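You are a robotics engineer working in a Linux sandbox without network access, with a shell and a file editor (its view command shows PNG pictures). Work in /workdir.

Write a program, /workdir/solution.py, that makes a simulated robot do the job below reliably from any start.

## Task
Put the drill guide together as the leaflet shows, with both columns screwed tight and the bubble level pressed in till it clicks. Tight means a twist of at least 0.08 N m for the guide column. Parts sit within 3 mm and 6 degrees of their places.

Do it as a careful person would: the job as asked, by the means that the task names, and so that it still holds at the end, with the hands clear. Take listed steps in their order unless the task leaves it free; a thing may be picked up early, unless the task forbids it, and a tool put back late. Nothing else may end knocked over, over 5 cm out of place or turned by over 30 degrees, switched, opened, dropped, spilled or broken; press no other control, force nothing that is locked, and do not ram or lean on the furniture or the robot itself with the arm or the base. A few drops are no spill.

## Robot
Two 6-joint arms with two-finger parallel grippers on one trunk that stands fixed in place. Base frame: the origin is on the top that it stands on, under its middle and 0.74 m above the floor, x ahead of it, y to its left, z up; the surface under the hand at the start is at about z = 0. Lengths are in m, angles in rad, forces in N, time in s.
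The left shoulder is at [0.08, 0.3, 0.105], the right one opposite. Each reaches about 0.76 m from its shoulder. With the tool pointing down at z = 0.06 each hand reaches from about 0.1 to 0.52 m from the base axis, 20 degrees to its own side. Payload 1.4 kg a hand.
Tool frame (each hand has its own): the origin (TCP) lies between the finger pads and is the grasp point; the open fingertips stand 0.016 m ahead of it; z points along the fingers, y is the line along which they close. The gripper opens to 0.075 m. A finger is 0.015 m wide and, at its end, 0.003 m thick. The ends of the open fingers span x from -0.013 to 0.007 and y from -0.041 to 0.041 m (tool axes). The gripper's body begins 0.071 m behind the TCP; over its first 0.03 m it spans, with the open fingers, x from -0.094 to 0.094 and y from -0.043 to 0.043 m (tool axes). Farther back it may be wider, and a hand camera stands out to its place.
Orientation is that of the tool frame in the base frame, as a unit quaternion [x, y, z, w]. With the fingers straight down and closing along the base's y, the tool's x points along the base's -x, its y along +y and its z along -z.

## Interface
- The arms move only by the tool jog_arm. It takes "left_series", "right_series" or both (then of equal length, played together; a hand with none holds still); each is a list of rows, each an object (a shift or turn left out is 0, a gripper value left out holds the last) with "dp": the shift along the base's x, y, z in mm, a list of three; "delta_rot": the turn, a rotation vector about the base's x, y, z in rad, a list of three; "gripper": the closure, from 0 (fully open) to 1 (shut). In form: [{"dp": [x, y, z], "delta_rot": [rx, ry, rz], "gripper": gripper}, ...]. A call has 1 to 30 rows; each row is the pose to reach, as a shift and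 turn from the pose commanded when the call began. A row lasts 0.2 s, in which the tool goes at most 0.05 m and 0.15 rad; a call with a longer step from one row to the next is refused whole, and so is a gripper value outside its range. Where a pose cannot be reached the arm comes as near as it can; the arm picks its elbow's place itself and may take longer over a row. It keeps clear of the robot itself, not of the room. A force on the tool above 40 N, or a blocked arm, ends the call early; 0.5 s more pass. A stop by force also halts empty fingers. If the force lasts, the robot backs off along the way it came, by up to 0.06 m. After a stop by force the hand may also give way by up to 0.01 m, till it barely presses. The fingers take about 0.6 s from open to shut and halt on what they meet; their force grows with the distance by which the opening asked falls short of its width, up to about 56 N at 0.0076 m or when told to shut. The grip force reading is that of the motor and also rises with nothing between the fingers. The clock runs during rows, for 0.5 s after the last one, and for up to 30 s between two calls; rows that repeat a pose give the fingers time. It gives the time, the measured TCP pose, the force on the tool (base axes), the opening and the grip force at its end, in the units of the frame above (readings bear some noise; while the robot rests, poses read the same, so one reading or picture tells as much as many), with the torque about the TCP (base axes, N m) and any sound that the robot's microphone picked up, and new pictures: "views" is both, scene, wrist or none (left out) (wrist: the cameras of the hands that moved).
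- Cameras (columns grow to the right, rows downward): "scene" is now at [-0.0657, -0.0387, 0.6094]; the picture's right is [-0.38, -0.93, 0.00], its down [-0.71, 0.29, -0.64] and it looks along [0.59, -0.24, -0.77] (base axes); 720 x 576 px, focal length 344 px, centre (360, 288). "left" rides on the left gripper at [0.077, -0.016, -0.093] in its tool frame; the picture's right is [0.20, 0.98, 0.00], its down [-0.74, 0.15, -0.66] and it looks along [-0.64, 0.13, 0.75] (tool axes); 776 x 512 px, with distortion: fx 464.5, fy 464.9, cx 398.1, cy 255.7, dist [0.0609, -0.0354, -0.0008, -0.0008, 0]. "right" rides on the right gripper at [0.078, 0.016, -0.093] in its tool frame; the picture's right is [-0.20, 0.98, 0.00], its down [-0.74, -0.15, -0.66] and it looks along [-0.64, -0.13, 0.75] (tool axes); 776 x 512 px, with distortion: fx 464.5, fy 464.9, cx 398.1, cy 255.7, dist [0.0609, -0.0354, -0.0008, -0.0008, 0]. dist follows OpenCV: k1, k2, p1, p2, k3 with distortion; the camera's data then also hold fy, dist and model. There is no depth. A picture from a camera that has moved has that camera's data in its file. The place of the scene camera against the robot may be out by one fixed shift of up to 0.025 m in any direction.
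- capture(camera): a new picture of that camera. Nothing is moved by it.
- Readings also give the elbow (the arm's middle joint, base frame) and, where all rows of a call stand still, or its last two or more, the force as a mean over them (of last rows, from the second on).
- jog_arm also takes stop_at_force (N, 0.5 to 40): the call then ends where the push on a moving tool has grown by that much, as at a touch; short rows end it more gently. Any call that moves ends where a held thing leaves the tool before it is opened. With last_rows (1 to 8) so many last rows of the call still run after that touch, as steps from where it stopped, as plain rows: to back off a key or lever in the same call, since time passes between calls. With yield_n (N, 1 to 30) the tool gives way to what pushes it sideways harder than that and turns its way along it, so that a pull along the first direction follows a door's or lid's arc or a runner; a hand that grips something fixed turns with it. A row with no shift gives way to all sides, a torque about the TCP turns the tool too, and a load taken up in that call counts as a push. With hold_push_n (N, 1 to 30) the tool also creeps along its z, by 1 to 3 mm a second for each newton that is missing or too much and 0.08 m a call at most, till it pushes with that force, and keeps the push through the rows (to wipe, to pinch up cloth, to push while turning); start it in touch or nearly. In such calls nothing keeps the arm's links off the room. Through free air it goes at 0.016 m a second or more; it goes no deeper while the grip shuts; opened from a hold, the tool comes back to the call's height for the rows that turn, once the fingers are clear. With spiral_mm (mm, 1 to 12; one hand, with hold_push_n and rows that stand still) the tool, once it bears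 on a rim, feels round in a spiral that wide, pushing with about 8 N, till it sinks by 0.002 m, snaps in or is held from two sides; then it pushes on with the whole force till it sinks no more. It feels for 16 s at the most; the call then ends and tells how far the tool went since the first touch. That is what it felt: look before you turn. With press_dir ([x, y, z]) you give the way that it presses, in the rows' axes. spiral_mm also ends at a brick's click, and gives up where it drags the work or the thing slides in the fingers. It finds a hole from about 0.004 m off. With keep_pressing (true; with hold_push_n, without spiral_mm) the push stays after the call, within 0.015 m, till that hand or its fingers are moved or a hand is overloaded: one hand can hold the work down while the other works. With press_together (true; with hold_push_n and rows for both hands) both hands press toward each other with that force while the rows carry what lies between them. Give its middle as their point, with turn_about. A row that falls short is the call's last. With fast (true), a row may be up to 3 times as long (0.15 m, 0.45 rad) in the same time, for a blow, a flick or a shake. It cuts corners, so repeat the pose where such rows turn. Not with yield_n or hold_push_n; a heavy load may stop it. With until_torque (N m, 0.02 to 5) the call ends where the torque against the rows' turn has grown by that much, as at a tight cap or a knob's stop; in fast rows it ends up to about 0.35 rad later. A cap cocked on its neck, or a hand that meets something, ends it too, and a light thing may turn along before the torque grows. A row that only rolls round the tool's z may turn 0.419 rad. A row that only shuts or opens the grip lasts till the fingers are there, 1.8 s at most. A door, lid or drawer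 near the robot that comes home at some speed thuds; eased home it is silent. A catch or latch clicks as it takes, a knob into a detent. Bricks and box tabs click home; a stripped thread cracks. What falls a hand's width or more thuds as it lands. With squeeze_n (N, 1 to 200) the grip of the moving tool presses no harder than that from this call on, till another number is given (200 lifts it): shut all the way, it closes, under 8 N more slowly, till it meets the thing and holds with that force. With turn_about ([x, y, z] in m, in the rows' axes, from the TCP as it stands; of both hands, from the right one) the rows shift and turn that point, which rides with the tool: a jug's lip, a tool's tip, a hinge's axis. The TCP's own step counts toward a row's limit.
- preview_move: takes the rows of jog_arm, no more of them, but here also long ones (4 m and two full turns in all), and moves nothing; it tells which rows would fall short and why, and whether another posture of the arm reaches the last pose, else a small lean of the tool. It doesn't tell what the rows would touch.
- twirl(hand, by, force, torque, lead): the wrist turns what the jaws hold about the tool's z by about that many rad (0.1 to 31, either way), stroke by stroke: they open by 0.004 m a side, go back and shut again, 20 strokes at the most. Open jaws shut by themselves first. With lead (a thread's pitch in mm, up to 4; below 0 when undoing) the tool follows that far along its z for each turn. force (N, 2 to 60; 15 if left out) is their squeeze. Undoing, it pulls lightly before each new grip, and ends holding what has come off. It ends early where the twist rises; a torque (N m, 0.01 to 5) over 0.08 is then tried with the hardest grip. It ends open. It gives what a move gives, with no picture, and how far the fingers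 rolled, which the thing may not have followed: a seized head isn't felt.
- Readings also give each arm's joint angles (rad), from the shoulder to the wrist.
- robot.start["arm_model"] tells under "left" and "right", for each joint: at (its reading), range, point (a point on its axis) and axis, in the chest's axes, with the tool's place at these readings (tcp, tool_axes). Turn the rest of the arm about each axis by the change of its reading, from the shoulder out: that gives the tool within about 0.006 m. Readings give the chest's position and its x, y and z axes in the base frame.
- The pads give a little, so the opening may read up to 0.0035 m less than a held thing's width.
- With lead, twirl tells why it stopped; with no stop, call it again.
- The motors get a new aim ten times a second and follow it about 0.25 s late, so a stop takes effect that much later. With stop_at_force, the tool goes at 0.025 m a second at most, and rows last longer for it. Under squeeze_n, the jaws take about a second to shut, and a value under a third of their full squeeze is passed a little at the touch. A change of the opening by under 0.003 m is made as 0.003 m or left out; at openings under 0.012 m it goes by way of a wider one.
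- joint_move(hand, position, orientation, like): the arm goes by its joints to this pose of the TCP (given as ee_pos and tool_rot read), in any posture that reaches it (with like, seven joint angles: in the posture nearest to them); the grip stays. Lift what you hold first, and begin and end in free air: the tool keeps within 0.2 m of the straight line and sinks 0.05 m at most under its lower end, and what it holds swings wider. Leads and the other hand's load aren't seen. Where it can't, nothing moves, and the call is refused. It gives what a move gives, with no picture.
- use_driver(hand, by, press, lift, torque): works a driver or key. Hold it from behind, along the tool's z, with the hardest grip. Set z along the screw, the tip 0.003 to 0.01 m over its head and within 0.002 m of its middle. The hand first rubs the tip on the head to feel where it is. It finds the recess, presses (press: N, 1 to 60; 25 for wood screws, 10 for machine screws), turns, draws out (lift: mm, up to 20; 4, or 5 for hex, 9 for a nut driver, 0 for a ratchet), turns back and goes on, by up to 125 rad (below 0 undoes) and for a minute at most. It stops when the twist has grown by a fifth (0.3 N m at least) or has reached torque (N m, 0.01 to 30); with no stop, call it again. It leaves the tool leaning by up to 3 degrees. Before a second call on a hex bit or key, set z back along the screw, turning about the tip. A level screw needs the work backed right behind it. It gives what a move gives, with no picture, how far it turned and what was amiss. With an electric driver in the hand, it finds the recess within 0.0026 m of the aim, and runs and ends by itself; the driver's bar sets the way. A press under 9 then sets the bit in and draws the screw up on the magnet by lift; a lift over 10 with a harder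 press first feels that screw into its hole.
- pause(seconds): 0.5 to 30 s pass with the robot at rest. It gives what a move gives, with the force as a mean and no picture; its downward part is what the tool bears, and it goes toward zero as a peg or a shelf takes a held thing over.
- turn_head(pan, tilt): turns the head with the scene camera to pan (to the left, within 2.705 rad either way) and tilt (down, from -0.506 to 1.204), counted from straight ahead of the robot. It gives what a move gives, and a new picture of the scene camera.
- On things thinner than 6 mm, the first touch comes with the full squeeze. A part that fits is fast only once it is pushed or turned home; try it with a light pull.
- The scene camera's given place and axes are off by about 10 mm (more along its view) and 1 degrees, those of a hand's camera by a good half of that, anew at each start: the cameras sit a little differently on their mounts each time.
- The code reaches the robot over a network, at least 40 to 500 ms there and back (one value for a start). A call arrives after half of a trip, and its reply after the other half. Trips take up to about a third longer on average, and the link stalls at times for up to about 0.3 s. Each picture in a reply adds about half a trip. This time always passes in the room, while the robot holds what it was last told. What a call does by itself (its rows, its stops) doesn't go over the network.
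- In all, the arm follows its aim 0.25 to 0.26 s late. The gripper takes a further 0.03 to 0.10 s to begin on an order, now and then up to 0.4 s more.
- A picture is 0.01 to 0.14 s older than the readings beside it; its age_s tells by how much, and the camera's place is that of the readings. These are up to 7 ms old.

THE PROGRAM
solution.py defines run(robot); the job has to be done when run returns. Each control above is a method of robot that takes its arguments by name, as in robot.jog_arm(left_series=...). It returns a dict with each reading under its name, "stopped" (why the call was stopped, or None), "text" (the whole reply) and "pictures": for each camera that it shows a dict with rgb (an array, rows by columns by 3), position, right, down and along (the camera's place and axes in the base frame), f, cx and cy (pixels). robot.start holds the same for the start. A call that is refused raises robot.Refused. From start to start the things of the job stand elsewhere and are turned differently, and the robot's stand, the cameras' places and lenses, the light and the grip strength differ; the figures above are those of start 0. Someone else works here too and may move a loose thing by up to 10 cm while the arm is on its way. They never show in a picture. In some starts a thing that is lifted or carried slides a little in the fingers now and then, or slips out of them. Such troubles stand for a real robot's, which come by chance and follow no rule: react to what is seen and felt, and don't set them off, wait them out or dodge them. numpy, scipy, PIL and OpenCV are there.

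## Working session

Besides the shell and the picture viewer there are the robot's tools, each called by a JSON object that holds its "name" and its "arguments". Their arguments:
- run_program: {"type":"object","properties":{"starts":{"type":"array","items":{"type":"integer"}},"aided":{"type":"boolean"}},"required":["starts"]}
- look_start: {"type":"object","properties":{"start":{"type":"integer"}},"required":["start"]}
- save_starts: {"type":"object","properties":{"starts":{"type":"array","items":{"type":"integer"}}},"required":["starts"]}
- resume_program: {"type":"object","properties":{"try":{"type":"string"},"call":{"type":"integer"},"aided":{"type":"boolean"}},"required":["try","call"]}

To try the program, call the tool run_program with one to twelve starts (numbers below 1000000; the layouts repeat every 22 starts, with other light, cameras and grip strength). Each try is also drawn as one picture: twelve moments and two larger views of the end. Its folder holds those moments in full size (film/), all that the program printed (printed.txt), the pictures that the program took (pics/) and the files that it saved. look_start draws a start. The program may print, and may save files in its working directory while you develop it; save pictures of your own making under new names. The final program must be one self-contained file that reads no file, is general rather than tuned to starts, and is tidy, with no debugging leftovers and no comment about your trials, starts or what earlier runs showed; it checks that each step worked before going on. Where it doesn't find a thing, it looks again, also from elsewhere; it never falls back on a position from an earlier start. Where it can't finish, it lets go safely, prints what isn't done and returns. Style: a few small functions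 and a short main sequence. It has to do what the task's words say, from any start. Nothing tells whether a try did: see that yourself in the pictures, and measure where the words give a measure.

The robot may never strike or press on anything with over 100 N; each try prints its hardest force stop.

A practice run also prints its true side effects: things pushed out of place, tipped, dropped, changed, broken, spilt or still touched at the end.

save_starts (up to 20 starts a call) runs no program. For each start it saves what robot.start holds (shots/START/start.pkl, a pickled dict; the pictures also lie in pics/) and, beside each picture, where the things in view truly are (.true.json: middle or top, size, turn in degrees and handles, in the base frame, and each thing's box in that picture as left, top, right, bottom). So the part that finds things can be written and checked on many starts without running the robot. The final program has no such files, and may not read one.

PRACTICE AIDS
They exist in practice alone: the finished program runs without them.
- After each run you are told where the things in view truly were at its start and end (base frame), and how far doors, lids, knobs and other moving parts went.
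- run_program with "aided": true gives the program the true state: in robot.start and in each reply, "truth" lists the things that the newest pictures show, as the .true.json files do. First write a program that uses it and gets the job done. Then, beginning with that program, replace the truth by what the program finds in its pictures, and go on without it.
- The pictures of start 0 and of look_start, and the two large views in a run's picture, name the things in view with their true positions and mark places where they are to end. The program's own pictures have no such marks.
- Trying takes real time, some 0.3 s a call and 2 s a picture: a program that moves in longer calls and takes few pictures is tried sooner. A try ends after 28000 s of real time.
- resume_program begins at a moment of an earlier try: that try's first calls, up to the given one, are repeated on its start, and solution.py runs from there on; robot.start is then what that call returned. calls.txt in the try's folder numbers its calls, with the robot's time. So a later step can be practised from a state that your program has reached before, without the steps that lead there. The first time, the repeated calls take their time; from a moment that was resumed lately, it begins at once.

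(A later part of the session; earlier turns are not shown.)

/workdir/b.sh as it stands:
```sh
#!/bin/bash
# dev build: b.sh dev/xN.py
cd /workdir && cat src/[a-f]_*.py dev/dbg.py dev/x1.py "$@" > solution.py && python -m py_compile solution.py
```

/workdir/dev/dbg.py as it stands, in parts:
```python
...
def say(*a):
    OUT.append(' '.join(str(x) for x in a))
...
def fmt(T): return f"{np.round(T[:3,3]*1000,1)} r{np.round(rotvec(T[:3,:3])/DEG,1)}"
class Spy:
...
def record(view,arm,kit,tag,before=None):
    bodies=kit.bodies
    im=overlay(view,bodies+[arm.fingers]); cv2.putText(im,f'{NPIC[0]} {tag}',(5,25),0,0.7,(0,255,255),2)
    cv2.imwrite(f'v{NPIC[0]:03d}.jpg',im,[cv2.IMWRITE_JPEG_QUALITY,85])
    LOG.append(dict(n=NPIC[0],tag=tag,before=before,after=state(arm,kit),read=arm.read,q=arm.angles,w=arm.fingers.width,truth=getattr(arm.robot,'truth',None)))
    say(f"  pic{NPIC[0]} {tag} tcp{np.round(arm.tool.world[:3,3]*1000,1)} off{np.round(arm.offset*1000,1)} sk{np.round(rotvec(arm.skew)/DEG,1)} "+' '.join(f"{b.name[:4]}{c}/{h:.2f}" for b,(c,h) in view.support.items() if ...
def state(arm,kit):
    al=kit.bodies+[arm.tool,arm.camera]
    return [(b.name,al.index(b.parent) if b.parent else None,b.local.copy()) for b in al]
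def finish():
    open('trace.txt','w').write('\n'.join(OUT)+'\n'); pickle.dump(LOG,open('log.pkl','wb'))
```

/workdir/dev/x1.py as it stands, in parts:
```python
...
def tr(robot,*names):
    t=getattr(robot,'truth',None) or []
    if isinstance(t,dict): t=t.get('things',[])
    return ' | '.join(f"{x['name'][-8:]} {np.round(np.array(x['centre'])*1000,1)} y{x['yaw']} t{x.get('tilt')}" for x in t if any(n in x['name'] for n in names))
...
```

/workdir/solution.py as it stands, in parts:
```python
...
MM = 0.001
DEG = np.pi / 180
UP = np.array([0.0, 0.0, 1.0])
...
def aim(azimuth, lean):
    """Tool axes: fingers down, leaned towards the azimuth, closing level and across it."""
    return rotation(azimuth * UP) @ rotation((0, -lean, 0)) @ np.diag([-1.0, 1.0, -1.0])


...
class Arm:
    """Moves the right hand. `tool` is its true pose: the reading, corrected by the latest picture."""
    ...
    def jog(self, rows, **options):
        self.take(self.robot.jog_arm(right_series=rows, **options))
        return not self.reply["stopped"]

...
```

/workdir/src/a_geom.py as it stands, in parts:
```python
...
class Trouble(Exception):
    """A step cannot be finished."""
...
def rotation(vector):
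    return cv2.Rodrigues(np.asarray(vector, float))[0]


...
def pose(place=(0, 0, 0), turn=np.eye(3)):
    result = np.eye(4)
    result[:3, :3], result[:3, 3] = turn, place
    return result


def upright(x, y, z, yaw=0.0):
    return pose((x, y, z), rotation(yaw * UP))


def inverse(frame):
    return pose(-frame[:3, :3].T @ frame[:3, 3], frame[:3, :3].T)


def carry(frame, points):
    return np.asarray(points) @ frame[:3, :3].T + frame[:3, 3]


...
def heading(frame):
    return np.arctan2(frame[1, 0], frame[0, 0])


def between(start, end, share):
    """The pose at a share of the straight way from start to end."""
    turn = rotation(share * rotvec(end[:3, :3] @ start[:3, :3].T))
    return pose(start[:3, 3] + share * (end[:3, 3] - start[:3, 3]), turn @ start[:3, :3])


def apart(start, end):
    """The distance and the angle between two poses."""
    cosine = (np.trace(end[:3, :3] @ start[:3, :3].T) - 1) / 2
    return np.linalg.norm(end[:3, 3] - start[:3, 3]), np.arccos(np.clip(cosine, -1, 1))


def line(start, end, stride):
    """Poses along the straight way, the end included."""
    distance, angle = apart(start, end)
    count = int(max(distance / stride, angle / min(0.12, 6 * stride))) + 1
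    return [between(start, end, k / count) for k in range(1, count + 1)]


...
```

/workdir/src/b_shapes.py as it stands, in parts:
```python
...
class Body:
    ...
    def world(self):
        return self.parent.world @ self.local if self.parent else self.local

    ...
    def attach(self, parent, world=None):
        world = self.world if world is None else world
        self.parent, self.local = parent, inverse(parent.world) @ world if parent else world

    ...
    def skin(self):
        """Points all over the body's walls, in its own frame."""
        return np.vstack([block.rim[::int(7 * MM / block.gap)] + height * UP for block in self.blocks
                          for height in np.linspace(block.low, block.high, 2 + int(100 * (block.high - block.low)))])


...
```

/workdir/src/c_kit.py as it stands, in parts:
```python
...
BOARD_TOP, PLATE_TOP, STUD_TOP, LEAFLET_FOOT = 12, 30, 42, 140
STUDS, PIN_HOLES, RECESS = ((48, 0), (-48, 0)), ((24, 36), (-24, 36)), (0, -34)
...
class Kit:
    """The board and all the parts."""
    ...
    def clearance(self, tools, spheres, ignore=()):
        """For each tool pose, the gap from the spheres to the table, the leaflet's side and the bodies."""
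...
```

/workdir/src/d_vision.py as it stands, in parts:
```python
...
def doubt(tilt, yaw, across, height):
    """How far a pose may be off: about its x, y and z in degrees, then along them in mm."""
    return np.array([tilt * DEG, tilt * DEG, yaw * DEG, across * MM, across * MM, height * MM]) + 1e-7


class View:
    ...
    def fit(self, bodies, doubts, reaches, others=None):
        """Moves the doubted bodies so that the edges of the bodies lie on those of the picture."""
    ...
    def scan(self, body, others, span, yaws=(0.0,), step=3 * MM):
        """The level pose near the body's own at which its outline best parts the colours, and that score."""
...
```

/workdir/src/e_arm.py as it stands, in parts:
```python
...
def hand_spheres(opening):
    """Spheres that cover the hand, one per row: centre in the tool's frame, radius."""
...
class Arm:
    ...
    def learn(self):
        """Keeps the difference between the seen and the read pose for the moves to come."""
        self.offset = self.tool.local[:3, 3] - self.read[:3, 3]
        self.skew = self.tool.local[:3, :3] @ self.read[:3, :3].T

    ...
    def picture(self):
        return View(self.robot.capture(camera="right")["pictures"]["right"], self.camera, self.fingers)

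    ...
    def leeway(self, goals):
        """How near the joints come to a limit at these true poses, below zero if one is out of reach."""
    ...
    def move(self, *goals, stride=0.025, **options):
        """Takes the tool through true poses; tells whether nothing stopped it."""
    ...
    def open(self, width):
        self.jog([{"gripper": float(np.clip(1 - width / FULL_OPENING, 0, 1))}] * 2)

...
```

```bash
cd /workdir && cat > src/f_cell.py <<'EOF'
# ---------------------------------------------------------------- hand and eye together

SURVEY = (((0.41, -0.13, 0.12), 80, 10), ((0.35, -0.16, 0.12), 85, 5), ((0.26, -0.18, 0.12), 85, 5))
BERTH = 16 * MM


class Cell:
    """The arm and the kit, and what is known of them."""

    def __init__(self, robot):
        self.arm, self.kit = Arm(robot), Kit()
        self.held, self.grasp = None, None
        self.dice = np.random.default_rng(0)

    def survey(self):
        arm, kit = self.arm, self.kit
        arm.move(pose((0.40, -0.22, 0.13), aim(60 * DEG, 10 * DEG)))
        seen, read = [], []
        for place, azimuth, lean in SURVEY:
            arm.move(pose(place, aim(azimuth * DEG, lean * DEG)))
            if not seen:
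                arm.picture().fit([arm.fingers], {arm.camera: doubt(0.5, 0.5, 4, 8)}, (40, 30, 20, 12, 6, 4, 3, 2), [])
                view = arm.picture()
                kit.board.local = upright(0.405, -0.135, 0)
                _, found = view.scan(kit.base, [], 0.12, np.arange(-12, 13, 4) * DEG, 5 * MM)
                kit.board.local = found @ inverse(kit.base.local)
                view.fit([kit.base], {arm.tool: doubt(4, 4, 4, 4), kit.board: doubt(0, 3, 10, 0)}, (25, 20, 12, 8, 5, 3, 2))
                arm.learn()
            self.look(wide=True)
            seen.append(arm.tool.world[:3, 3])
            read.append(arm.read[:3, 3])
            self.align(np.array(seen), np.array(read))

    def align(self, seen, read):
        """Turns and shifts the map so that the seen places of the tool agree with the read ones."""
        a, b = ((p - p.mean(0)) @ (1, 1j, 0) for p in (seen, read))
        turn = upright(0, 0, 0, np.angle(np.vdot(a, b) + 1e-9))
        change = pose((read.mean(0) - carry(turn, seen.mean(0))) * (1, 1, 0)) @ turn
        for body in (self.kit.board, self.arm.tool):
            body.local = change @ body.local
        self.arm.learn()

    def look(self, wide=False, doubts=None):
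        arm, kit = self.arm, self.kit
        view = arm.picture()
        loose = {b: doubt(0, 0.5, 0.7, 0) for b in kit.bodies if b.parent is kit.board}
        loose[arm.tool] = doubt(1, 1, 6, 4) if wide else doubt(0.6, 0.6, 2, 2)
        if self.held:
            self.held.local = self.grasp
            loose[self.held] = doubt(2, 0.5, 0.5, 0.5)
        loose.update(doubts or {})
        if wide:
            view.fit(kit.bodies, {arm.tool: loose[arm.tool]}, (30, 22, 16, 10))
        view.fit(kit.bodies, loose, (10, 7, 4, 3, 2))
        arm.learn()
        return view

    def spheres(self):
        """Spheres that cover the hand and what it holds."""
        spheres = hand_spheres(self.arm.fingers.width)
        if self.held:
            return np.r_[spheres, np.pad(carry(self.held.local, self.held.skin()), ((0, 0), (0, 1)))]
        return spheres

    def waypoints(self, start, goal):
        """Random poses round the straight way, mostly higher and nearer to the arm."""
        for share in self.dice.choice([0, 0, 0.3, 0.5, 0.7, 1, 1], 300):
            middle = between(start, goal, share)
            shift = self.dice.normal((-0.3, -0.5, 0.6), 1.0) * self.dice.choice([0.02, 0.05])
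            lean = 0 if self.held else self.dice.uniform(-0.1, 0.4)
            turn = rotation(self.dice.normal(0, 0.25) * UP) @ middle[:3, :3] @ rotation((0, -lean, 0))
            yield pose(middle[:3, 3] + shift, turn)

    def route(self, goal):
        """The shortest way found to the goal that is in reach and gives everything a berth."""
        spheres, ends = self.spheres(), np.array([self.arm.tool.world, goal])
        gaps = self.kit.clearance(ends, spheres, [self.held])

        def free(poses):
            away = np.linalg.norm(np.array(poses)[:, None, :3, 3] - ends[:, :3, 3], axis=2)
            need = np.minimum(BERTH, (gaps - MM + 0.15 * away).min(1))
            return (self.kit.clearance(poses, spheres, [self.held]) >= need).all() and self.arm.leeway(poses[::2]) > 0.02

        if free(line(*ends, 0.008)):
            return [goal]
        nodes = list(ends) + [p for p in self.waypoints(*ends) if free([p])]
        costs = np.array([[np.dot(apart(a, b), (1, 0.1)) + 0.03 for b in nodes] for a in nodes])
        proven = set()
        for _ in range(400):
            after, way = dijkstra(costs, indices=1, return_predecessors=True)[1], [0]
            while way[-1] > 1 or len(way) == 1:
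                way.append(after[way[-1]])
            if way[-1] < 0:
                break
            for a, b in set(zip(way, way[1:])) - proven:
                if not free(line(nodes[a], nodes[b], 0.008)):
                    costs[a, b] = costs[b, a] = 0
                    break
                proven.add((a, b))
            else:
                return [nodes[k] for k in way[1:]]
        raise Trouble("no clear way was found")

    def travel(self, goal):
        for waypoint in self.route(goal):
            if not self.arm.move(waypoint):
                raise Trouble("the arm was stopped on its way")
        return self.look(wide=True)

    def ease(self, tools, opening, ignore):
        """How well tool poses suit, from 1 at best to below 0: by reach and by the room round the hand."""
        reach = self.arm.leeway(tools) / 0.25
        if reach < 0:
            return -9
        spheres = hand_spheres(opening)
        spheres[spheres[:, 2] > -15 * MM, 3] -= 10 * MM
        return min(1, reach, self.kit.clearance(tools, spheres, ignore).min() / (12 * MM))


EOF
cat > src/g_steps.py <<'EOF'
# ---------------------------------------------------------------- taking and fitting parts

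# In mm, degrees and N: the point gripped on the part, its place ahead of the tool's origin, the leans of the tool that
# suit, the part's width, the squeeze, and the lift that frees it from its packing.
Grip = namedtuple("Grip", "point depth leans width force lift")
GRIPS = {"bushing": Grip((0, 0, 23.5), 9, (5, 12, 20), 25, 30, 25),
         "pin": Grip((0, 0, 33), 6, (15, 20, 25), 12, 30, 30),
         "level": Grip((0, 0, 13), 10, (20, 25), 18, 30, 20),
         "column": Grip((0, 0, 71), 8, (26, 30), 16, 35, 25),
         "spring": Grip((0, 0, 46), 6, (45, 50), 23, 20, 25),
         "carriage": Grip((-36, 0, 17), 6, (32, 36), 38, 55, 20),
         "spindle": Grip((0, 0, 110), 7, (55, 58, 62), 16, 40, 64)}

# A place on the base in mm: where, the height of the part's foot as it enters, and as the hand lets go.
Seat = namedtuple("Seat", "at mouth rest")
AZIMUTHS = np.arange(-30, 101, 10)
BACK = np.array([0.65, 0.0, -0.76])


def hold(part, azimuth, lean):
    """The tool's pose in the frame of the part that it grips."""
    grip = GRIPS[part.name]
    return pose(np.array(grip.point) * MM, aim(azimuth * DEG, lean * DEG)) @ pose((MM, 0, -grip.depth * MM))


def backed(tool, distance):
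    """The tool's pose drawn back along its camera's line of sight."""
    return tool @ pose(BACK * distance * MM)


def opening(part):
    return (GRIPS[part.name].width + 18) * MM


def seated(cell, seat, height, yaw=0.0):
    return cell.kit.base.world @ upright(*np.array([*seat.at, height]) * MM, yaw)


def best_yaw(cell, part, grasp, seat):
    """The part's turn at which the hand has most room at the seat, and how well that suits."""
    options = []
    for azimuth in [0] if part.name == "carriage" else AZIMUTHS:
        yaw = 0 if part.name == "carriage" else azimuth * DEG - np.arctan2(grasp[1, 2], grasp[0, 2])
        above, down = (seated(cell, seat, height, yaw) @ grasp for height in (seat.mouth + 18, seat.rest))
        around = [b for b in cell.kit.bodies if b is part or b.name == "column" and b.distance(seated(cell, seat, 100)[None, :3, 3]) < 0 ]
        ease = cell.ease([above, down, backed(down, 25), backed(down, 50)], opening(part), around)
        options.append((ease - 0.002 * abs(azimuth - 75), yaw))
    return max(options)


def best_grasp(cell, part, seat):
    """The hold on the part that suits best, both where it is and at its seat."""
    grip, options = GRIPS[part.name], []
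    for rank, lean in enumerate(grip.leans):
        there = best_yaw(cell, part, hold(part, 0, lean), seat)[0]
        for azimuth in [0] if part.name == "carriage" else AZIMUTHS - heading(part.world) / DEG:
            tool = part.world @ hold(part, azimuth, lean)
            here = cell.ease([backed(tool, 50), backed(tool, 25), tool, pose(grip.lift * MM * UP) @ tool], opening(part), [part])
            here -= 0.002 * abs(azimuth - 75)
            options.append((min(here, there) + 0.2 * here - 0.1 * rank, azimuth, lean))
    ease, azimuth, lean = max(options)
    if ease < -0.3:
        raise Trouble(f"the hand has no room at the {part.name}")
    return hold(part, azimuth, lean)


def pick(cell, part, seat):
    arm, grip = cell.arm, GRIPS[part.name]
    grasp = best_grasp(cell, part, seat)
    arm.open(opening(part))
    cell.travel(backed(part.world @ grasp, 50))
    for distance in (22, 0):
        arm.move(backed(part.world @ grasp, distance), stride=0.012)
        cell.look()
    arm.grip(grip.force)
    cell.look(doubts={part: doubt(2, 1, 1, 0.5)})
    part.attach(arm.tool)
    cell.held, cell.grasp = part, part.local
    arm.shift(grip.lift * MM * UP, stride=0.01)
    cell.look()


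def insert(cell, part, seat):
    arm = cell.arm
    yaw = best_yaw(cell, part, inverse(part.local), seat)[1]

    def goal(height):
        return seated(cell, seat, height, yaw) @ inverse(part.local)

    def place():
        return carry(inverse(seated(cell, seat, 0)), part.world[:3, 3]) / MM

    cell.travel(goal(seat.mouth + 18))
    for share in (1, 0.6, 0.6, 0.6, 0.6):
        arm.move(between(arm.tool.world, goal(seat.mouth + 3), share), stride=0.008)
        cell.look()
        if np.hypot(*place()[:2]) < 0.6:
            break
    for _ in range(14):
        height = place()[2]
        if height < seat.rest + 1:
            return
        step = 8 if height > seat.mouth - 3 else 20
        arm.move(goal(max(height - step, seat.rest - 1.5)), stride=0.004, stop_at_force=15)
        cell.look()
        if place()[2] > height - 0.7:
            return


def release(cell, part, parent):
    arm = cell.arm
    arm.open(opening(part))
    part.attach(parent)
    cell.held = None
    for distance in (25, 25):
        arm.move(backed(arm.tool.world, distance), stride=0.012)
        cell.look(doubts={part: doubt(2, 1, 1, 3)})


def fit_part(cell, part, seat):
    pick(cell, part, seat)
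    insert(cell, part, seat)
    release(cell, part, cell.kit.base)


def press_level(cell, level):
    arm = cell.arm
    arm.open(0.003)
    turn = aim(75 * DEG, 0)

    def above(height):
        return pose(carry(level.world, (0, 0, (15 + height) * MM)), turn) @ pose((0, 0, -15.5 * MM))

    cell.travel(above(15))
    arm.move(above(4), stride=0.008)
    cell.look()
    arm.move(above(1), stride=0.008)
    for _ in range(10):
        arm.jog([{"dp": [0, 0, -3]}] * 2)
        if "snap" in arm.reply["text"]:
            break
    arm.shift(0.03 * UP)
    arm.open(0.05)
    cell.look(doubts={level: doubt(2, 0, 1, 3)})


def screw(cell, column):
    arm = cell.arm

    def around(azimuths):
        foot = pose(column.world[:3, 3] + 4 * MM * UP)
        return [foot @ hold(column, azimuth, 28) for azimuth in azimuths]

    stroke = np.linspace(80, -10, 14)
    arm.move(*around(stroke[:1]), stride=0.01)
    for count in range(19):
        cell.look(doubts={column: doubt(0, 0, 0, 1)})
        arm.move(*around(stroke[:1]), stride=0.008)
        arm.grip(18 if count < 17 else 32)
        arm.move(*around(stroke[1:]))
        cell.look(doubts={column: doubt(0, 0, 0, 1)})
        arm.open(0.03)
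        arm.move(*around(stroke[::-1]))
    arm.move(backed(arm.tool.world, 50))


def fit_column(cell, column, at):
    seat = Seat(at, STUD_TOP, 36)
    pick(cell, column, seat)
    insert(cell, column, seat)
    cell.arm.open(0.03)
    column.attach(cell.kit.base, seated(cell, seat, 36))
    cell.held = None
    screw(cell, column)


def assemble(cell):
    parts = cell.kit.parts
    carriage, level = parts["carriage"][0], parts["level"][0]
    cell.survey()
    fit_part(cell, parts["bushing"][0], Seat((0, 0), PLATE_TOP, 15))
    for pin, at in zip(parts["pin"], PIN_HOLES):
        fit_part(cell, pin, Seat(at, PLATE_TOP, 16))
    fit_part(cell, level, Seat(RECESS, PLATE_TOP, 28))
    press_level(cell, level)
    aside = Seat((85, -105), 0, 0)
    pick(cell, carriage, aside)
    insert(cell, carriage, aside)
    release(cell, carriage, cell.kit.board)
    for column, at in zip(parts["column"], STUDS):
        fit_column(cell, column, at)
    for spring, at in zip(parts["spring"], STUDS):
        fit_part(cell, spring, Seat(at, 180, 37))
    fit_part(cell, carriage, Seat((0, 0), 180, 100))
    fit_part(cell, parts["spindle"][0], Seat((0, 0), 124, 33))


EOF
cat > dev/x2.py <<'EOF'
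def _wrap(name):
    f=globals()[name]
    def g(*a,**k):
        t=time.process_time(); 
        if not name.startswith('best'): say('==',name,*[x.name if isinstance(x,Body) else x for x in a[1:] if isinstance(x,(Body,tuple))]); TAG[0]=name
        r=f(*a,**k)
        if name=='best_grasp': T=a[1].world@r; say('   grasp az',round(np.arctan2(T[1,2],T[0,2])/DEG),'lean',round(np.arccos(-T[2,2])/DEG),'cpu',round(time.process_time()-t,1))
        if name=='best_yaw': say('      yaw',np.round(r[0],2),np.round(r[1]/DEG))
        return r
    globals()[name]=g
for _n in ('pick','insert','release','press_level','screw','best_grasp','best_yaw'): _wrap(_n)
_route=Cell.route
def route(s,goal):
    t=time.process_time(); r=_route(s,goal); say('   route',[np.round(p[:3,3]*1000) for p in r],'cpu',round(time.process_time()-t,1)); return r
Cell.route=route
def run(robot):
    try: assemble(Cell(Spy(robot)))
    finally: finish()
EOF
python - <<'EOF'
s=open('/workdir/dev/x1.py').read()
keep=s[s.index('def tr('):]
open('/workdir/dev/x1.py','w').write('''TAG=['']
_look=Cell.look
def look(s,*a,tag='',**k):
    b=state(s.arm,s.kit); t=time.process_time(); v=_look(s,*a,**k); record(v,s.arm,s.kit,tag or TAG[0],b)
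    if s.held: say('     held',fmt(inverse(s.kit.base.world)@s.held.world),'d',fmt(inverse(s.grasp)@s.held.local),tr(s.arm.robot,s.held.name))
    for p in (k.get('doubts') or {}):
        if p is not s.held: say('     ',p.name,fmt(inverse(s.kit.base.world)@p.world),tr(s.arm.robot,p.name))
    return v
Cell.look=look
'''+keep)
EOF
sed -i 's/\[a-f\]_/[a-y]_/' b.sh; ./b.sh dev/x2.py
```

```text
(no output)
```

{"name": "run_program", "arguments": {"starts": [17], "aided": true}}

```text
start 17: the program crashed; ended at 1180 s after 621 calls; force stops 0; side effects: none; picture: runs/013_start17/film.png
truly, at the start (base frame, m): drill guide base middle [0.4, -0.105, 0.033], turned 0.0 degrees; guide bushing middle [0.185, -0.197, 0.026], turned 0.0 degrees; fence pin middle [0.237, -0.197, 0.033], turned 0.0 degrees; fence pin middle [0.283, -0.197, 0.033], turned 0.0 degrees; return spring middle [0.212, -0.133, 0.047], turned 0.0 degrees; return spring middle [0.277, -0.133, 0.047], turned 0.0 degrees; guide carriage middle [0.58, -0.147, 0.024], turned 0.0 degrees; drill spindle middle [0.6, -0.066, 0.079], turned 0.0 degrees; bubble level middle [0.54, -0.203, 0.02], turned 0.0 degrees; guide column middle [0.175, -0.07, 0.087], turned 0.0 degrees; guide column middle [0.25, -0.07, 0.087], turned 0.0 degrees; drill guide leaflet middle [0.479, 0.143, 0.133], turned -7.0 degrees; drill guide parts board middle [0.4, -0.135, 0.013], turned 0.0 degrees; bit stand middle [0.6, -0.067, 0.043], turned 0.0 degrees
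truly, at the end (base frame, m): drill guide base middle [0.401, -0.104, 0.033], turned 0.0 degrees; guide bushing middle [0.401, -0.104, 0.041], turned 20.0 degrees; fence pin middle [0.377, -0.068, 0.049], turned 9.0 degrees; fence pin middle [0.425, -0.069, 0.049], turned 11.0 degrees; return spring middle [0.353, -0.104, 0.077], turned 1.0 degrees; return spring middle [0.45, -0.105, 0.077], turned 4.0 degrees; guide carriage middle [0.401, -0.104, 0.124], turned -1.0 degrees; drill spindle middle [0.601, -0.066, 0.079], turned 0.0 degrees; bubble level middle [0.401, -0.138, 0.044], turned 1.0 degrees; guide column middle [0.353, -0.104, 0.117], turned -3.0 degrees; guide column middle [0.449, -0.105, 0.117], turned 9.0 degrees; drill guide parts board middle [0.401, -0.135, 0.013], turned 0.0 degrees; drill guide leaflet middle [0.479, 0.143, 0.133], turned -7.0 degrees; bit stand middle [0.601, -0.067, 0.043], turned 0.0 degrees
Traceback (most recent call last):
  File "solution.py", line 983, in run
    try: assemble(Cell(Spy(robot)))
         ~~~~~~~~^^^^^^^^^^^^^^^^^^
  File "solution.py", line 899, in assemble
    fit_part(cell, parts["spindle"][0], Seat((0, 0), 124, 33))
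    ~~~~~~~~^^^^^^^^^^^^^^^^^^^^^^^^^^^^^^^^^^^^^^^^^^^^^^^^^^
  File "solution.py", line 825, in fit_part
    pick(cell, part, seat)
    ~~~~^^^^^^^^^^^^^^^^^^
  File "solution.py", line 972, in g
    r=f(*a,**k)
  File "solution.py", line 775, in pick
    cell.travel(backed(part.world @ grasp, 50))
    ~~~~~~~~~~~^^^^^^^^^^^^^^^^^^^^^^^^^^^^^^^^
  File "solution.py", line 690, in travel
    for waypoint in self.route(goal):
                    ~~~~~~~~~~^^^^^^
  File "solution.py", line 980, in route
    t=time.process_time(); r=_route(s,goal); say('   route',[np.round(p[:3,3]*1000) for p in r],'cpu',round(time.process_time()-t,1)); return r
                             ~~~~~~^^^^^^^^
  File "solution.py", line 687, in route
    raise Trouble("no clear way was found")
<run_path>.Trouble: no clear way was found
```

```bash
cd /workdir
grep -E "^==|grasp az|route|>>|held|yaw" runs/013_start17/trace.txt | grep -v "^      yaw" | cut -c1-170 | sed -n 1,150p
```

```text
== pick bushing Seat(at=(0, 0), mouth=30, rest=15)
   grasp az 70 lean 5 cpu 0.5
   route [array([ 174., -227.,   79.])] cpu 0.0
     held [-214.7  -91.9   25.3] r[ 0.7  0.6 -0.3] d [-0.3 -0.3  0.3] r[0.  0.5 0. ]  bushing [ 186. -197.   50.] y0.0 t1
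== insert bushing Seat(at=(0, 0), mouth=30, rest=15)
   route [array([ 235., -185.,  147.]), array([ 402., -101.,   89.])] cpu 1.7
     held [ 0.9  1.6 48.1] r[ 0.4 -0.1 19.6] d [-0.3 -0.2  0.2] r[-0.2  0.4 -0. ]  bushing [ 401. -104.   74.] y20.0 t0
     held [-1.6 -0.9 32.2] r[ 0.6  0.5 19.9] d [-0.3 -0.   0.2] r[ 0.2  0.3 -0. ]  bushing [ 399. -106.   58.] y21.0 t1
     held [ 0.1 -0.9 33.1] r[ 0.4 -0.1 20.1] d [-0.2 -0.1  0.2] r[0.  0.1 0. ]  bushing [ 400. -106.   59.] y21.0 t1
     held [ 1.8 -0.8 33.3] r[-0.1 -0.1 20.1] d [-0.2 -0.1  0.2] r[-0.   0.2  0. ]  bushing [ 402. -106.   59.] y21.0 t1
     held [ 1.1  0.2 33.3] r[-0.2 -0.2 20.1] d [-0.3 -0.1  0.3] r[-0.1  0.2  0. ]  bushing [ 401. -105.   59.] y21.0 t1
     held [-0.7 -0.2 32.1] r[-0.   0.2 20.1] d [-0.2 -0.1  0.2] r[0.1 0.2 0. ]  bushing [ 399. -105.   58.] y21.0 t1
     held [ 0.   0.4 25.6] r[ 0.  -0.2 19.9] d [-0.1  0.   0.2] r[0.1 0.1 0. ]  bushing [ 400. -105.   51.] y21.0 t1
     held [ 0.2  0.4 17.1] r[ 0.4 -0.6 19.9] d [-0.1 -0.1  0.3] r[ 0.4 -0.2  0. ]  bushing [ 400. -105.   43.] y21.0 t1
     held [ 0.2  0.4 17. ] r[ 0.1 -0.5 19.9] d [-0.1 -0.1  0.3] r[ 0.3 -0.2  0. ]  bushing [ 400. -105.   43.] y21.0 t1
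== release bushing base
== pick pin Seat(at=(24, 36), mouth=30, rest=16)
   grasp az 70 lean 15 cpu 0.8
   route [array([ 317., -216.,   94.]), array([ 270., -233.,   79.])] cpu 2.0
     held [-117.4  -91.4   28.9] r[0.2 0.7 0.2] d [ 0.3  0.  -0. ] r[ 0.1  0.1 -0. ] ence pin [ 237. -197.   33.] y0.0 t0 | ence pin [ 283. -197.   62.] y0.0 t1 |  spindl
== insert pin Seat(at=(24, 36), mouth=30, rest=16)
   route [array([407., -89., 134.]), array([427., -67.,  99.])] cpu 2.1
     held [27.3 29.7 47. ] r[-2.2  0.5 11.7] d [ 0.1 -0.7 -0.5] r[-1.9  0.6  0. ] ence pin [ 237. -197.   33.] y0.0 t0 | ence pin [427. -76.  81.] y12.0 t1 |  spindle [60
     held [24.  36.5 31.4] r[ 1.7 -0.3 12.1] d [ 0.6 -0.   0. ] r[ 0.1 -0.3  0. ] ence pin [ 237. -197.   33.] y0.0 t0 | ence pin [423. -71.  65.] y12.0 t1 |  spindle [60
     held [24.7 37.9 26.4] r[ 0.5 -0.1 12.3] d [ 0.5 -0.1 -0.1] r[-0.1  0.   0. ] ence pin [ 237. -197.   33.] y0.0 t0 | ence pin [424. -69.  60.] y12.0 t0 |  spindle [60
     held [24.3 37.7 15. ] r[ 0.3  0.4 11.9] d [ 0.1 -0.   0. ] r[ 0.1  0.4 -0. ] ence pin [ 237. -197.   33.] y0.0 t0 | ence pin [424. -69.  49.] y12.0 t0 |  spindle [60
== release pin base
== pick pin Seat(at=(-24, 36), mouth=30, rest=16)
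   grasp az 70 lean 15 cpu 0.7
   route [array([ 315., -179.,  100.]), array([ 224., -232.,   79.])] cpu 2.1
     held [-163.7  -90.6   29.2] r[-0.  -0.2 -0.1] d [-0.2 -0.8 -0.7] r[ 0.9 -0.7 -0. ] ence pin [ 238. -196.   62.] y0.0 t0 | ence pin [424. -69.  49.] y12.0 t0 |  spind
== insert pin Seat(at=(-24, 36), mouth=30, rest=16)
   route [array([ 295., -183.,   95.]), array([354., -95., 116.]), array([379., -66.,  98.])] cpu 2.4
     held [-19.8  33.2  47.9] r[-1.5  1.1 10.4] d [-0.2 -0.8 -0.7] r[-0.6 -0.1 -0. ] ence pin [380. -72.  82.] y10.0 t1 | ence pin [424. -69.  49.] y12.0 t0 |  spindle [6
     held [-24.7  36.7  32.5] r[ 1.9 -0.4 10.7] d [ 0.2 -0.2 -0.3] r[ 1.4 -0.7  0. ] ence pin [375. -70.  66.] y11.0 t1 | ence pin [424. -69.  49.] y12.0 t0 |  spindle [6
     held [-24.   37.1  34.1] r[ 0.7 -0.2 10.5] d [ 0.1 -0.3 -0.4] r[ 1.  -0.5  0. ] ence pin [375. -69.  67.] y10.0 t1 | ence pin [424. -69.  49.] y12.0 t0 |  spindle [6
     held [-24.7  36.8  33.3] r[ 1.1 -0.3 10.4] d [ 0.2 -0.1 -0.3] r[ 1.5 -0.7  0. ] ence pin [375. -70.  67.] y10.0 t1 | ence pin [424. -69.  49.] y12.0 t0 |  spindle [6
     held [-23.7  36.2  33.5] r[ 0.4 -0.1 10.1] d [ 0.2 -0.1 -0.3] r[ 1.4 -1.   0. ] ence pin [376. -70.  67.] y10.0 t1 | ence pin [424. -69.  49.] y12.0 t0 |  spindle [6
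     held [-23.6  37.3  25.8] r[-0.4 -0.2 10.2] d [ 0.2 -0.2 -0.3] r[ 1.2 -0.8  0. ] ence pin [376. -69.  59.] y10.0 t1 | ence pin [424. -69.  49.] y12.0 t0 |  spindle [6
     held [-23.9  37.3  15.7] r[-0.5 -0.2 10.3] d [-0.2 -0.1 -0.2] r[ 1.3 -0.8 -0. ] ence pin [376. -69.  49.] y10.0 t1 | ence pin [424. -69.  49.] y12.0 t0 |  spindle [6
== release pin base
== pick level Seat(at=(0, -34), mouth=30, rest=28)
   grasp az 70 lean 20 cpu 0.4
   route [array([ 527., -245.,   59.])] cpu 0.0
     held [141.  -98.5  20. ] r[-0.3  0.4 -0.1] d [ 0.  -0.1 -0. ] r[-0.1  0.1 -0. ] le level [ 540. -203.   40.] y0.0 t0
== insert level Seat(at=(0, -34), mouth=30, rest=28)
   route [array([ 478., -179.,   85.]), array([ 400., -138.,   79.])] cpu 1.7
     held [ -0.6 -33.2  47.2] r[ 0.2 -0.7  0.1] d [-0.  -0.1  0.1] r[ 0.7 -0.3  0. ] le level [ 399. -139.   67.] y0.0 t1
     held [  0.4 -33.8  34.8] r[-0.5  0.1  0.8] d [-0. -0. -0.] r[0.  0.1 0. ] le level [ 400. -139.   54.] y1.0 t0
     held [  0.1 -33.7  28. ] r[ 0.  -0.2  0.8] d [0. 0. 0.] r[-0.  0.  0.] le level [ 400. -139.   48.] y1.0 t1
== release level base
== press_level level
   route [array([ 412., -147.,   94.]), array([ 406., -135.,   83.])] cpu 1.3
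  [136] t174 n2 dp[ 0  0 -3] dr[0. 0. 0.]  -> [ 406.4 -135.4   67.2] F[ 1.3  3.4 13.1] M[ 0.01  0.07 -0.02] w2.8 gf0.0 >> heard: snap
== pick carriage Seat(at=(85, -105), mouth=0, rest=0)
   grasp az 0 lean 32 cpu 0.0
   route [array([ 477., -164.,   81.]), array([ 494., -143.,   49.])] cpu 2.0
     held [173.8 -44.8  11.4] r[-1.   1.9 -0. ] d [ 0.2 -0.1 -0. ] r[-0.2  0.1  0. ] carriage [ 574. -149.   36.] y0.0 t2
== insert carriage Seat(at=(85, -105), mouth=0, rest=0)
   route [array([ 527., -175.,   58.]), array([ 446., -206.,   51.])] cpu 1.7
     held [  81.8 -104.2   19.3] r[0.1 0.  0.3] d [ 0.3 -0.3 -0. ] r[-0.3  0.   0.1] carriage [ 482. -208.   43.] y0.0 t0
     held [  84.5 -104.8    5. ] r[ 0.3 -0.2 -0. ] d [ 0.3 -0.2 -0. ] r[-0.2  0.  -0.1] carriage [ 486. -209.   29.] y0.0 t1
     held [  86.1 -105.8    0.2] r[-0.1 -0.2 -0.4] d [ 0.3 -0.2  0. ] r[-0.3 -0.1 -0.2] carriage [ 487. -210.   24.] y0.0 t0
== release carriage board
== pick column Seat(at=(48, 0), mouth=42, rest=36)
   grasp az 70 lean 26 cpu 0.5
   route [array([ 259., -145.,  134.]), array([ 236., -113.,  110.])] cpu 3.4
     held [-155.4   26.3   21. ] r[-2.3  0.7  0.9] d [-0.3 -0.5 -0.6] r[-0.7  0.4  0. ] e column [175. -70.  87.] y0.0 t0 | e column [249. -72. 109.] y-2.0 t4
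== insert column Seat(at=(48, 0), mouth=42, rest=36)
   route [array([335., -98., 154.]), array([ 451., -106.,  151.])] cpu 1.7
     held [50.1  1.4 62.6] r[1.2 0.3 9. ] d [-0.3 -0.6 -0.5] r[-0.6  0.3 -0. ] e column [175. -70.  87.] y0.0 t0 | e column [ 450. -103.  150.] y7.0 t1
     held [46.8  1.4 41.8] r[ 0.7 -0.1  7.8] d [-0.3 -0.5 -0.5] r[-0.2  0.1 -0. ] e column [175. -70.  87.] y0.0 t0 | e column [ 448. -103.  131.] y7.0 t2
     held [48.1  0.9 46. ] r[ 0.3 -0.4  8.4] d [-0.3 -0.6 -0.5] r[-0.5  0.2 -0. ] e column [175. -70.  87.] y0.0 t0 | e column [ 449. -103.  135.] y8.0 t2
     held [48.9 -0.5 45. ] r[-0.2 -0.4  8.8] d [-0.3 -0.6 -0.5] r[-0.4  0.2 -0. ] e column [175. -70.  87.] y0.0 t0 | e column [ 449. -104.  134.] y8.0 t2
     held [48.9 -0.5 45. ] r[-0.2 -0.4  8.7] d [-0.3 -0.6 -0.6] r[-0.4  0.2 -0. ] e column [175. -70.  87.] y0.0 t0 | e column [ 449. -104.  134.] y8.0 t2
     held [47.3  0.2 44.7] r[-0.   0.2  9.1] d [-0.3 -0.5 -0.6] r[-0.3  0.2  0. ] e column [175. -70.  87.] y0.0 t0 | e column [ 449. -103.  134.] y9.0 t2
     held [46.3 -0.1 40.1] r[0.2 0.1 9.2] d [-0.3 -0.5 -0.6] r[-0.1  0.1 -0. ] e column [175. -70.  87.] y0.0 t0 | e column [ 447. -104.  129.] y9.0 t2
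     held [46.4  0.3 40. ] r[ 0.9 -0.1  9.1] d [-0.4 -0.5 -0.6] r[0.  0.1 0. ] e column [175. -70.  87.] y0.0 t0 | e column [ 448. -104.  129.] y8.0 t2
== screw column
== pick column Seat(at=(-48, 0), mouth=42, rest=36)
   grasp az 70 lean 26 cpu 0.7
   route [array([ 249., -187.,  136.]), array([ 159., -113.,  110.])] cpu 2.3
     held [-228.5   25.1   21.5] r[-2.6  1.3  0.5] d [-0.  0.  0.] r[-0.2  0.1  0. ] e column [174. -73. 109.] y1.0 t4 | e column [ 449. -105.  117.] y10.0 t0
== insert column Seat(at=(-48, 0), mouth=42, rest=36)
   route [array([255., -79., 139.]), array([ 354., -104.,  152.])] cpu 1.6
     held [-52.4   4.   63. ] r[ 1.2 -0.1  8.7] d [-0.  -0.1 -0. ] r[-0.2  0.  -0. ] e column [ 349. -100.  150.] y9.0 t0 | e column [ 449. -105.  117.] y10.0 t0
     held [-49.    0.8  44.4] r[0.2 0.1 9. ] d [-0.1 -0.1  0. ] r[-0.1  0.1  0. ] e column [ 352. -102.  133.] y10.0 t1 | e column [ 449. -105.  117.] y10.0 t0
     held [-48.6   1.1  44.6] r[0.2 0.  9. ] d [-0.1 -0.1  0. ] r[-0.1  0.1  0. ] e column [ 352. -102.  133.] y10.0 t1 | e column [ 449. -105.  117.] y10.0 t0
     held [-48.5   1.   44.7] r[0.2 0.  9. ] d [-0.1 -0.1  0. ] r[-0.1  0.1  0. ] e column [ 352. -102.  133.] y10.0 t1 | e column [ 449. -105.  117.] y10.0 t0
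     held [-47.6   0.2  44.8] r[-0.  -0.   8.9] d [-0.1 -0.1  0. ] r[-0.1  0.1  0. ] e column [ 353. -103.  133.] y9.0 t1 | e column [ 449. -105.  117.] y10.0 t0
     held [-47.4  -0.1  37.1] r[0.  0.1 9.2] d [-0.1 -0.   0.1] r[ 0.1 -0.   0. ] e column [ 353. -103.  125.] y10.0 t2 | e column [ 449. -105.  117.] y10.0 t0
     held [-47.7  -0.2  34.7] r[ 1.  -0.1  9.4] d [0.1 0.2 0.2] r[-0.  -0.1 -0. ] e column [ 353. -103.  123.] y9.0 t2 | e column [ 448. -105.  117.] y9.0 t0
== screw column
== pick spring Seat(at=(48, 0), mouth=180, rest=37)
   grasp az 70 lean 45 cpu 0.5
   route [array([ 316., -177.,  112.]), array([ 262., -180.,   65.])] cpu 1.4
     held [-125.6  -31.    24.7] r[0.  0.8 0.8] d [-0.2  0.1 -0. ] r[0.2 0.4 0. ] n spring [ 213. -133.   47.] y0.0 t0 | n spring [ 277. -133.   70.] y0.0 t1
== insert spring Seat(at=(48, 0), mouth=180, rest=37)
   route [array([ 395., -146.,  223.]), array([ 446., -140.,  257.]), array([ 449., -105.,  259.])] cpu 3.6
     held [ 51.7   0.6 197. ] r[ 1.2 -0.8  1. ] d [ 0.1 -0.   0. ] r[0.3 0.2 0. ] n spring [ 213. -133.   47.] y0.0 t0 | n spring [ 452. -104.  246.] y0.0 t0
     held [ 48.1   0.3 182.2] r[ 0.2  0.6 -1. ] d [0.1 0.2 0. ] r[0.4 0.4 0. ] n spring [ 213. -133.   47.] y0.0 t0 | n spring [ 449. -106.  231.] y-2.0 t1
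     held [ 48.5   1.2 175.1] r[-0.3  0.5 -0.2] d [-0.   0.1 -0. ] r[ 0.1  0.8 -0. ] n spring [ 213. -133.   47.] y0.0 t0 | n spring [ 449. -105.  224.] y-1.0 t1
     held [ 48.1   0.3 156.4] r[ 0.   0.1 -0.1] d [-0.   0.1 -0. ] r[ 0.2  0.9 -0. ] n spring [ 213. -133.   47.] y0.0 t0 | n spring [ 448. -105.  203.] y-1.0 t1
     held [ 48.1   0.2 137.9] r[ 0.1  0.1 -0. ] d [-0.1  0.1  0. ] r[0.5 0.6 0. ] n spring [ 213. -133.   47.] y0.0 t0 | n spring [ 448. -105.  183.] y-1.0 t1
     held [ 48.5   0.2 118.5] r[ 0.1 -0.2 -0. ] d [-0.1  0.2  0. ] r[0.7 0.5 0. ] n spring [ 213. -133.   47.] y0.0 t0 | n spring [ 449. -105.  163.] y-1.0 t1
     held [48.4 -0.4 99.7] r[-0.  -0.7  0.2] d [-0.1  0.1  0.1] r[0.7 0.2 0. ] n spring [ 213. -133.   47.] y0.0 t0 | n spring [ 449. -105.  144.] y-1.0 t1
     held [48.6  0.4 78.9] r[-0.1 -1.1 -0.4] d [-0.1  0.2  0.1] r[0.5 0.2 0. ] n spring [ 213. -133.   47.] y0.0 t0 | n spring [ 449. -105.  126.] y-1.0 t1
     held [47.9  0.2 58. ] r[-0.9 -0.1 -0.8] d [ 0.   0.1 -0. ] r[-0.2  0.1 -0. ] n spring [ 213. -133.   47.] y0.0 t0 | n spring [ 449. -105.  105.] y-1.0 t1
     held [49.2  2.4 42.1] r[ 1.2 -0.3  0.6] d [ 0.1 -0.1  0. ] r[-0.  -0.1  0. ] n spring [ 213. -133.   47.] y0.0 t0 | n spring [ 450. -105.   90.] y1.0 t1
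     held [49.8  2.9 41.2] r[ 1.4 -0.6  0.4] d [ 0.1 -0.2  0.1] r[-0.4 -0.1 -0. ] n spring [ 213. -133.   47.] y0.0 t0 | n spring [ 450. -105.   89.] y1.0 t1
     held [49.7  2.7 41.2] r[ 1.6 -0.6  0.1] d [ 0.1 -0.3  0.1] r[-0.2 -0.2  0. ] n spring [ 213. -133.   47.] y0.0 t0 | n spring [ 450. -105.   89.] y0.0 t1
== release spring base
== pick spring Seat(at=(-48, 0), mouth=180, rest=37)
   grasp az 70 lean 45 cpu 0.3
   route [array([ 411., -171.,  102.]), array([ 194., -179.,   65.])] cpu 2.1
  [537] t1070 n10 dp[-217.6   -6.2  -34.8] dr[-4.3  0.4  5.1]  -> [ 199.5 -179.6   69.8] F[ 1.8 -1.3  2.3] M[0.03 0.05 0.06] w40.8 gf0.1 >> right hand out of reach, appro
  [539] t1072 n4 dp[ 5.9 24.3 -3.4] dr[-0.2  0.8 -0. ]  -> [ 199.3 -179.5   69.6] F[-0.7 -1.   1.5] M[ 0.02 -0.01  0.02] w40.8 gf0.1 >> right hand out of reach, approache
     held [-188.9  -29.6   23.9] r[ 1.  -0.1  0.3] d [-0.1 -0.   0. ] r[0.1 0.4 0. ] n spring [ 213. -134.   71.] y0.0 t0 | n spring [ 450. -105.   77.] y4.0 t0
== insert spring Seat(at=(-48, 0), mouth=180, rest=37)
   route [array([ 344., -152.,  255.]), array([ 352., -105.,  257.])] cpu 3.2
     held [-49.8   1.9 198.9] r[ 0.1 -0.4  0.6] d [-0.  0.  0.] r[-0.  -0.1 -0. ] n spring [ 351. -103.  247.] y0.0 t1 | n spring [ 450. -105.   77.] y4.0 t0
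     held [-46.9   1.4 182. ] r[-0.4  0.2  0.1] d [ 0.  0. -0.] r[-0.3  0.  -0. ] n spring [ 355. -103.  230.] y0.0 t2 | n spring [ 450. -105.   77.] y4.0 t0
     held [-46.3  -0.  182.6] r[-0.6  0.2 -0.1] d [ 0.1  0.  -0. ] r[-0.7 -0.  -0. ] n spring [ 355. -104.  231.] y-1.0 t2 | n spring [ 450. -105.   77.] y4.0 t0
     held [-47.5   0.4 182.2] r[-0.1  0.2  0.1] d [ 0.1  0.  -0. ] r[-0.8 -0.1 -0. ] n spring [ 354. -104.  230.] y0.0 t1 | n spring [ 450. -105.   77.] y4.0 t0
     held [-47.4  -0.3 182.8] r[0.2 0.1 0.1] d [ 0.  0. -0.] r[-0.5  0.1 -0. ] n spring [ 354. -105.  231.] y0.0 t1 | n spring [ 450. -105.   77.] y4.0 t0
     held [-47.4  -0.3 183.2] r[0.5 0.2 0.1] d [-0.  0. -0.] r[-0.3  0.1 -0. ] n spring [ 354. -105.  231.] y0.0 t1 | n spring [ 450. -105.   77.] y4.0 t0
     held [-47.7  -0.1 176.9] r[-0.  -0.6  0.4] d [ 0. -0. -0.] r[-0.4  0.1 -0. ] n spring [ 353. -105.  225.] y0.0 t1 | n spring [ 450. -105.   77.] y4.0 t0
     held [-48.2  -0.1 158. ] r[-0.2  0.6  0.1] d [-0. -0. -0.] r[-0.3  0.4 -0. ] n spring [ 353. -104.  204.] y-1.0 t1 | n spring [ 450. -105.   77.] y4.0 t0
     held [-48.5   0.1 138.9] r[0.1 1.  0.1] d [-0.1 -0.  -0. ] r[-0.1  0.6 -0. ] n spring [ 353. -104.  184.] y-1.0 t1 | n spring [ 450. -105.   77.] y4.0 t0
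     held [-48.6  -1.2 117.4] r[ 0.6 -0.7  0.8] d [-0.1 -0.  -0. ] r[-0.2  0.4 -0. ] n spring [ 353. -105.  164.] y0.0 t1 | n spring [ 450. -105.   77.] y4.0 t0
     held [-48.7  -1.7  99.3] r[ 0.6 -0.4  0.1] d [-0.1  0.2  0.1] r[ 0.8 -0.   0. ] n spring [ 353. -104.  145.] y-1.0 t1 | n spring [ 450. -105.   77.] y4.0 t0
     held [-49.6  -2.2  79.1] r[-0.6  0.4 -0. ] d [0.1 0.6 0. ] r[ 0.5 -0.1  0. ] n spring [ 353. -104.  124.] y-1.0 t1 | n spring [ 450. -105.   77.] y4.0 t0
     held [-48.9  -1.6  57.6] r[-1.6  0.4 -0.1] d [ 0.3  0.8 -0.1] r[-0.1  0.   0. ] n spring [ 353. -104.  103.] y-1.0 t1 | n spring [ 450. -105.   77.] y4.0 t0
  [574] t1118 n7 dp[  0.6   0.2 -20.2] dr[ 1.6 -0.4  0.3] stop_at_force=15 -> [ 352.2 -105.1  107.4] F[-3.3 -1.2  0.6] M[ 0.02  0.04 -0.05] w22.6 gf16.1 >> stopped in row
     held [-48.3  -0.1  46.2] r[ 0.4 -0.7 -0.5] d [ 0.1 -0.3  0.1] r[ 0.2 -0.7  0. ] n spring [ 353. -104.   92.] y0.0 t1 | n spring [ 450. -105.   77.] y4.0 t0
  [576] t1120 n4 dp[  0.9   0.4 -10.6] dr[-0.5  0.7  0.6] stop_at_force=15 -> [ 352.2 -104.4  107.2] F[ 1.5 -1.8  3.7] M[ 0.17 -0.06  0.01] w22.6 gf16.3 >> stopped in row
     held [-48.1   0.8  46.2] r[ 0.8 -0.6  0.3] d [ 0.1 -0.3  0.1] r[ 0.3 -0.6  0. ] n spring [ 353. -104.   92.] y1.0 t0 | n spring [ 450. -105.   77.] y4.0 t0
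== release spring base
== pick carriage Seat(at=(0, 0), mouth=180, rest=100)
   grasp az -1 lean 32 cpu 0.0
   route [array([ 372., -202.,   94.]), array([ 400., -205.,   48.])] cpu 2.3
     held [  80.5 -107.3   13. ] r[-0.8  1.5  0.2] d [-0.1 -0.  -0.2] r[-0.1  0.3  0.1] carriage [ 481. -211.   37.] y0.0 t2
== insert carriage Seat(at=(0, 0), mouth=180, rest=100)
   route [array([ 367., -132.,  245.]), array([ 361., -100.,  232.])] cpu 2.8
     held [  0.6  -1.1 198.4] r[-0.5 -0.2  0.6] d [-0.4  0.1 -0.1] r[0.  0.4 0.2] carriage [ 402. -106.  223.] y0.0 t0
     held [  0.6  -0.9 181.6] r[-0.4  0.3 -0. ] d [-0.4  0.1 -0.1] r[0.  0.4 0.1] carriage [ 401. -105.  206.] y-1.0 t1
     held [  0.9  -0.5 182.9] r[-0.2  0.3  0.1] d [-0.4  0.1 -0.1] r[0.  0.4 0.2] carriage [ 402. -105.  207.] y-1.0 t0
     held [  0.2   0.2 182.8] r[ 0.2  0.1 -0. ] d [-0.4  0.1 -0.1] r[0.1 0.4 0.1] carriage [ 401. -104.  206.] y-1.0 t0
     held [  1.1   0.  177.3] r[ 0.  -0.4 -0.1] d [-0.2  0.  -0.2] r[-0.1  0.3  0. ] carriage [ 401. -104.  201.] y-1.0 t0
     held [  0.6   0.3 169.3] r[-0.3 -0.4  0.3] d [-0.2  0.  -0.1] r[-0.1  0.2  0. ] carriage [ 401. -104.  193.] y-1.0 t0
```

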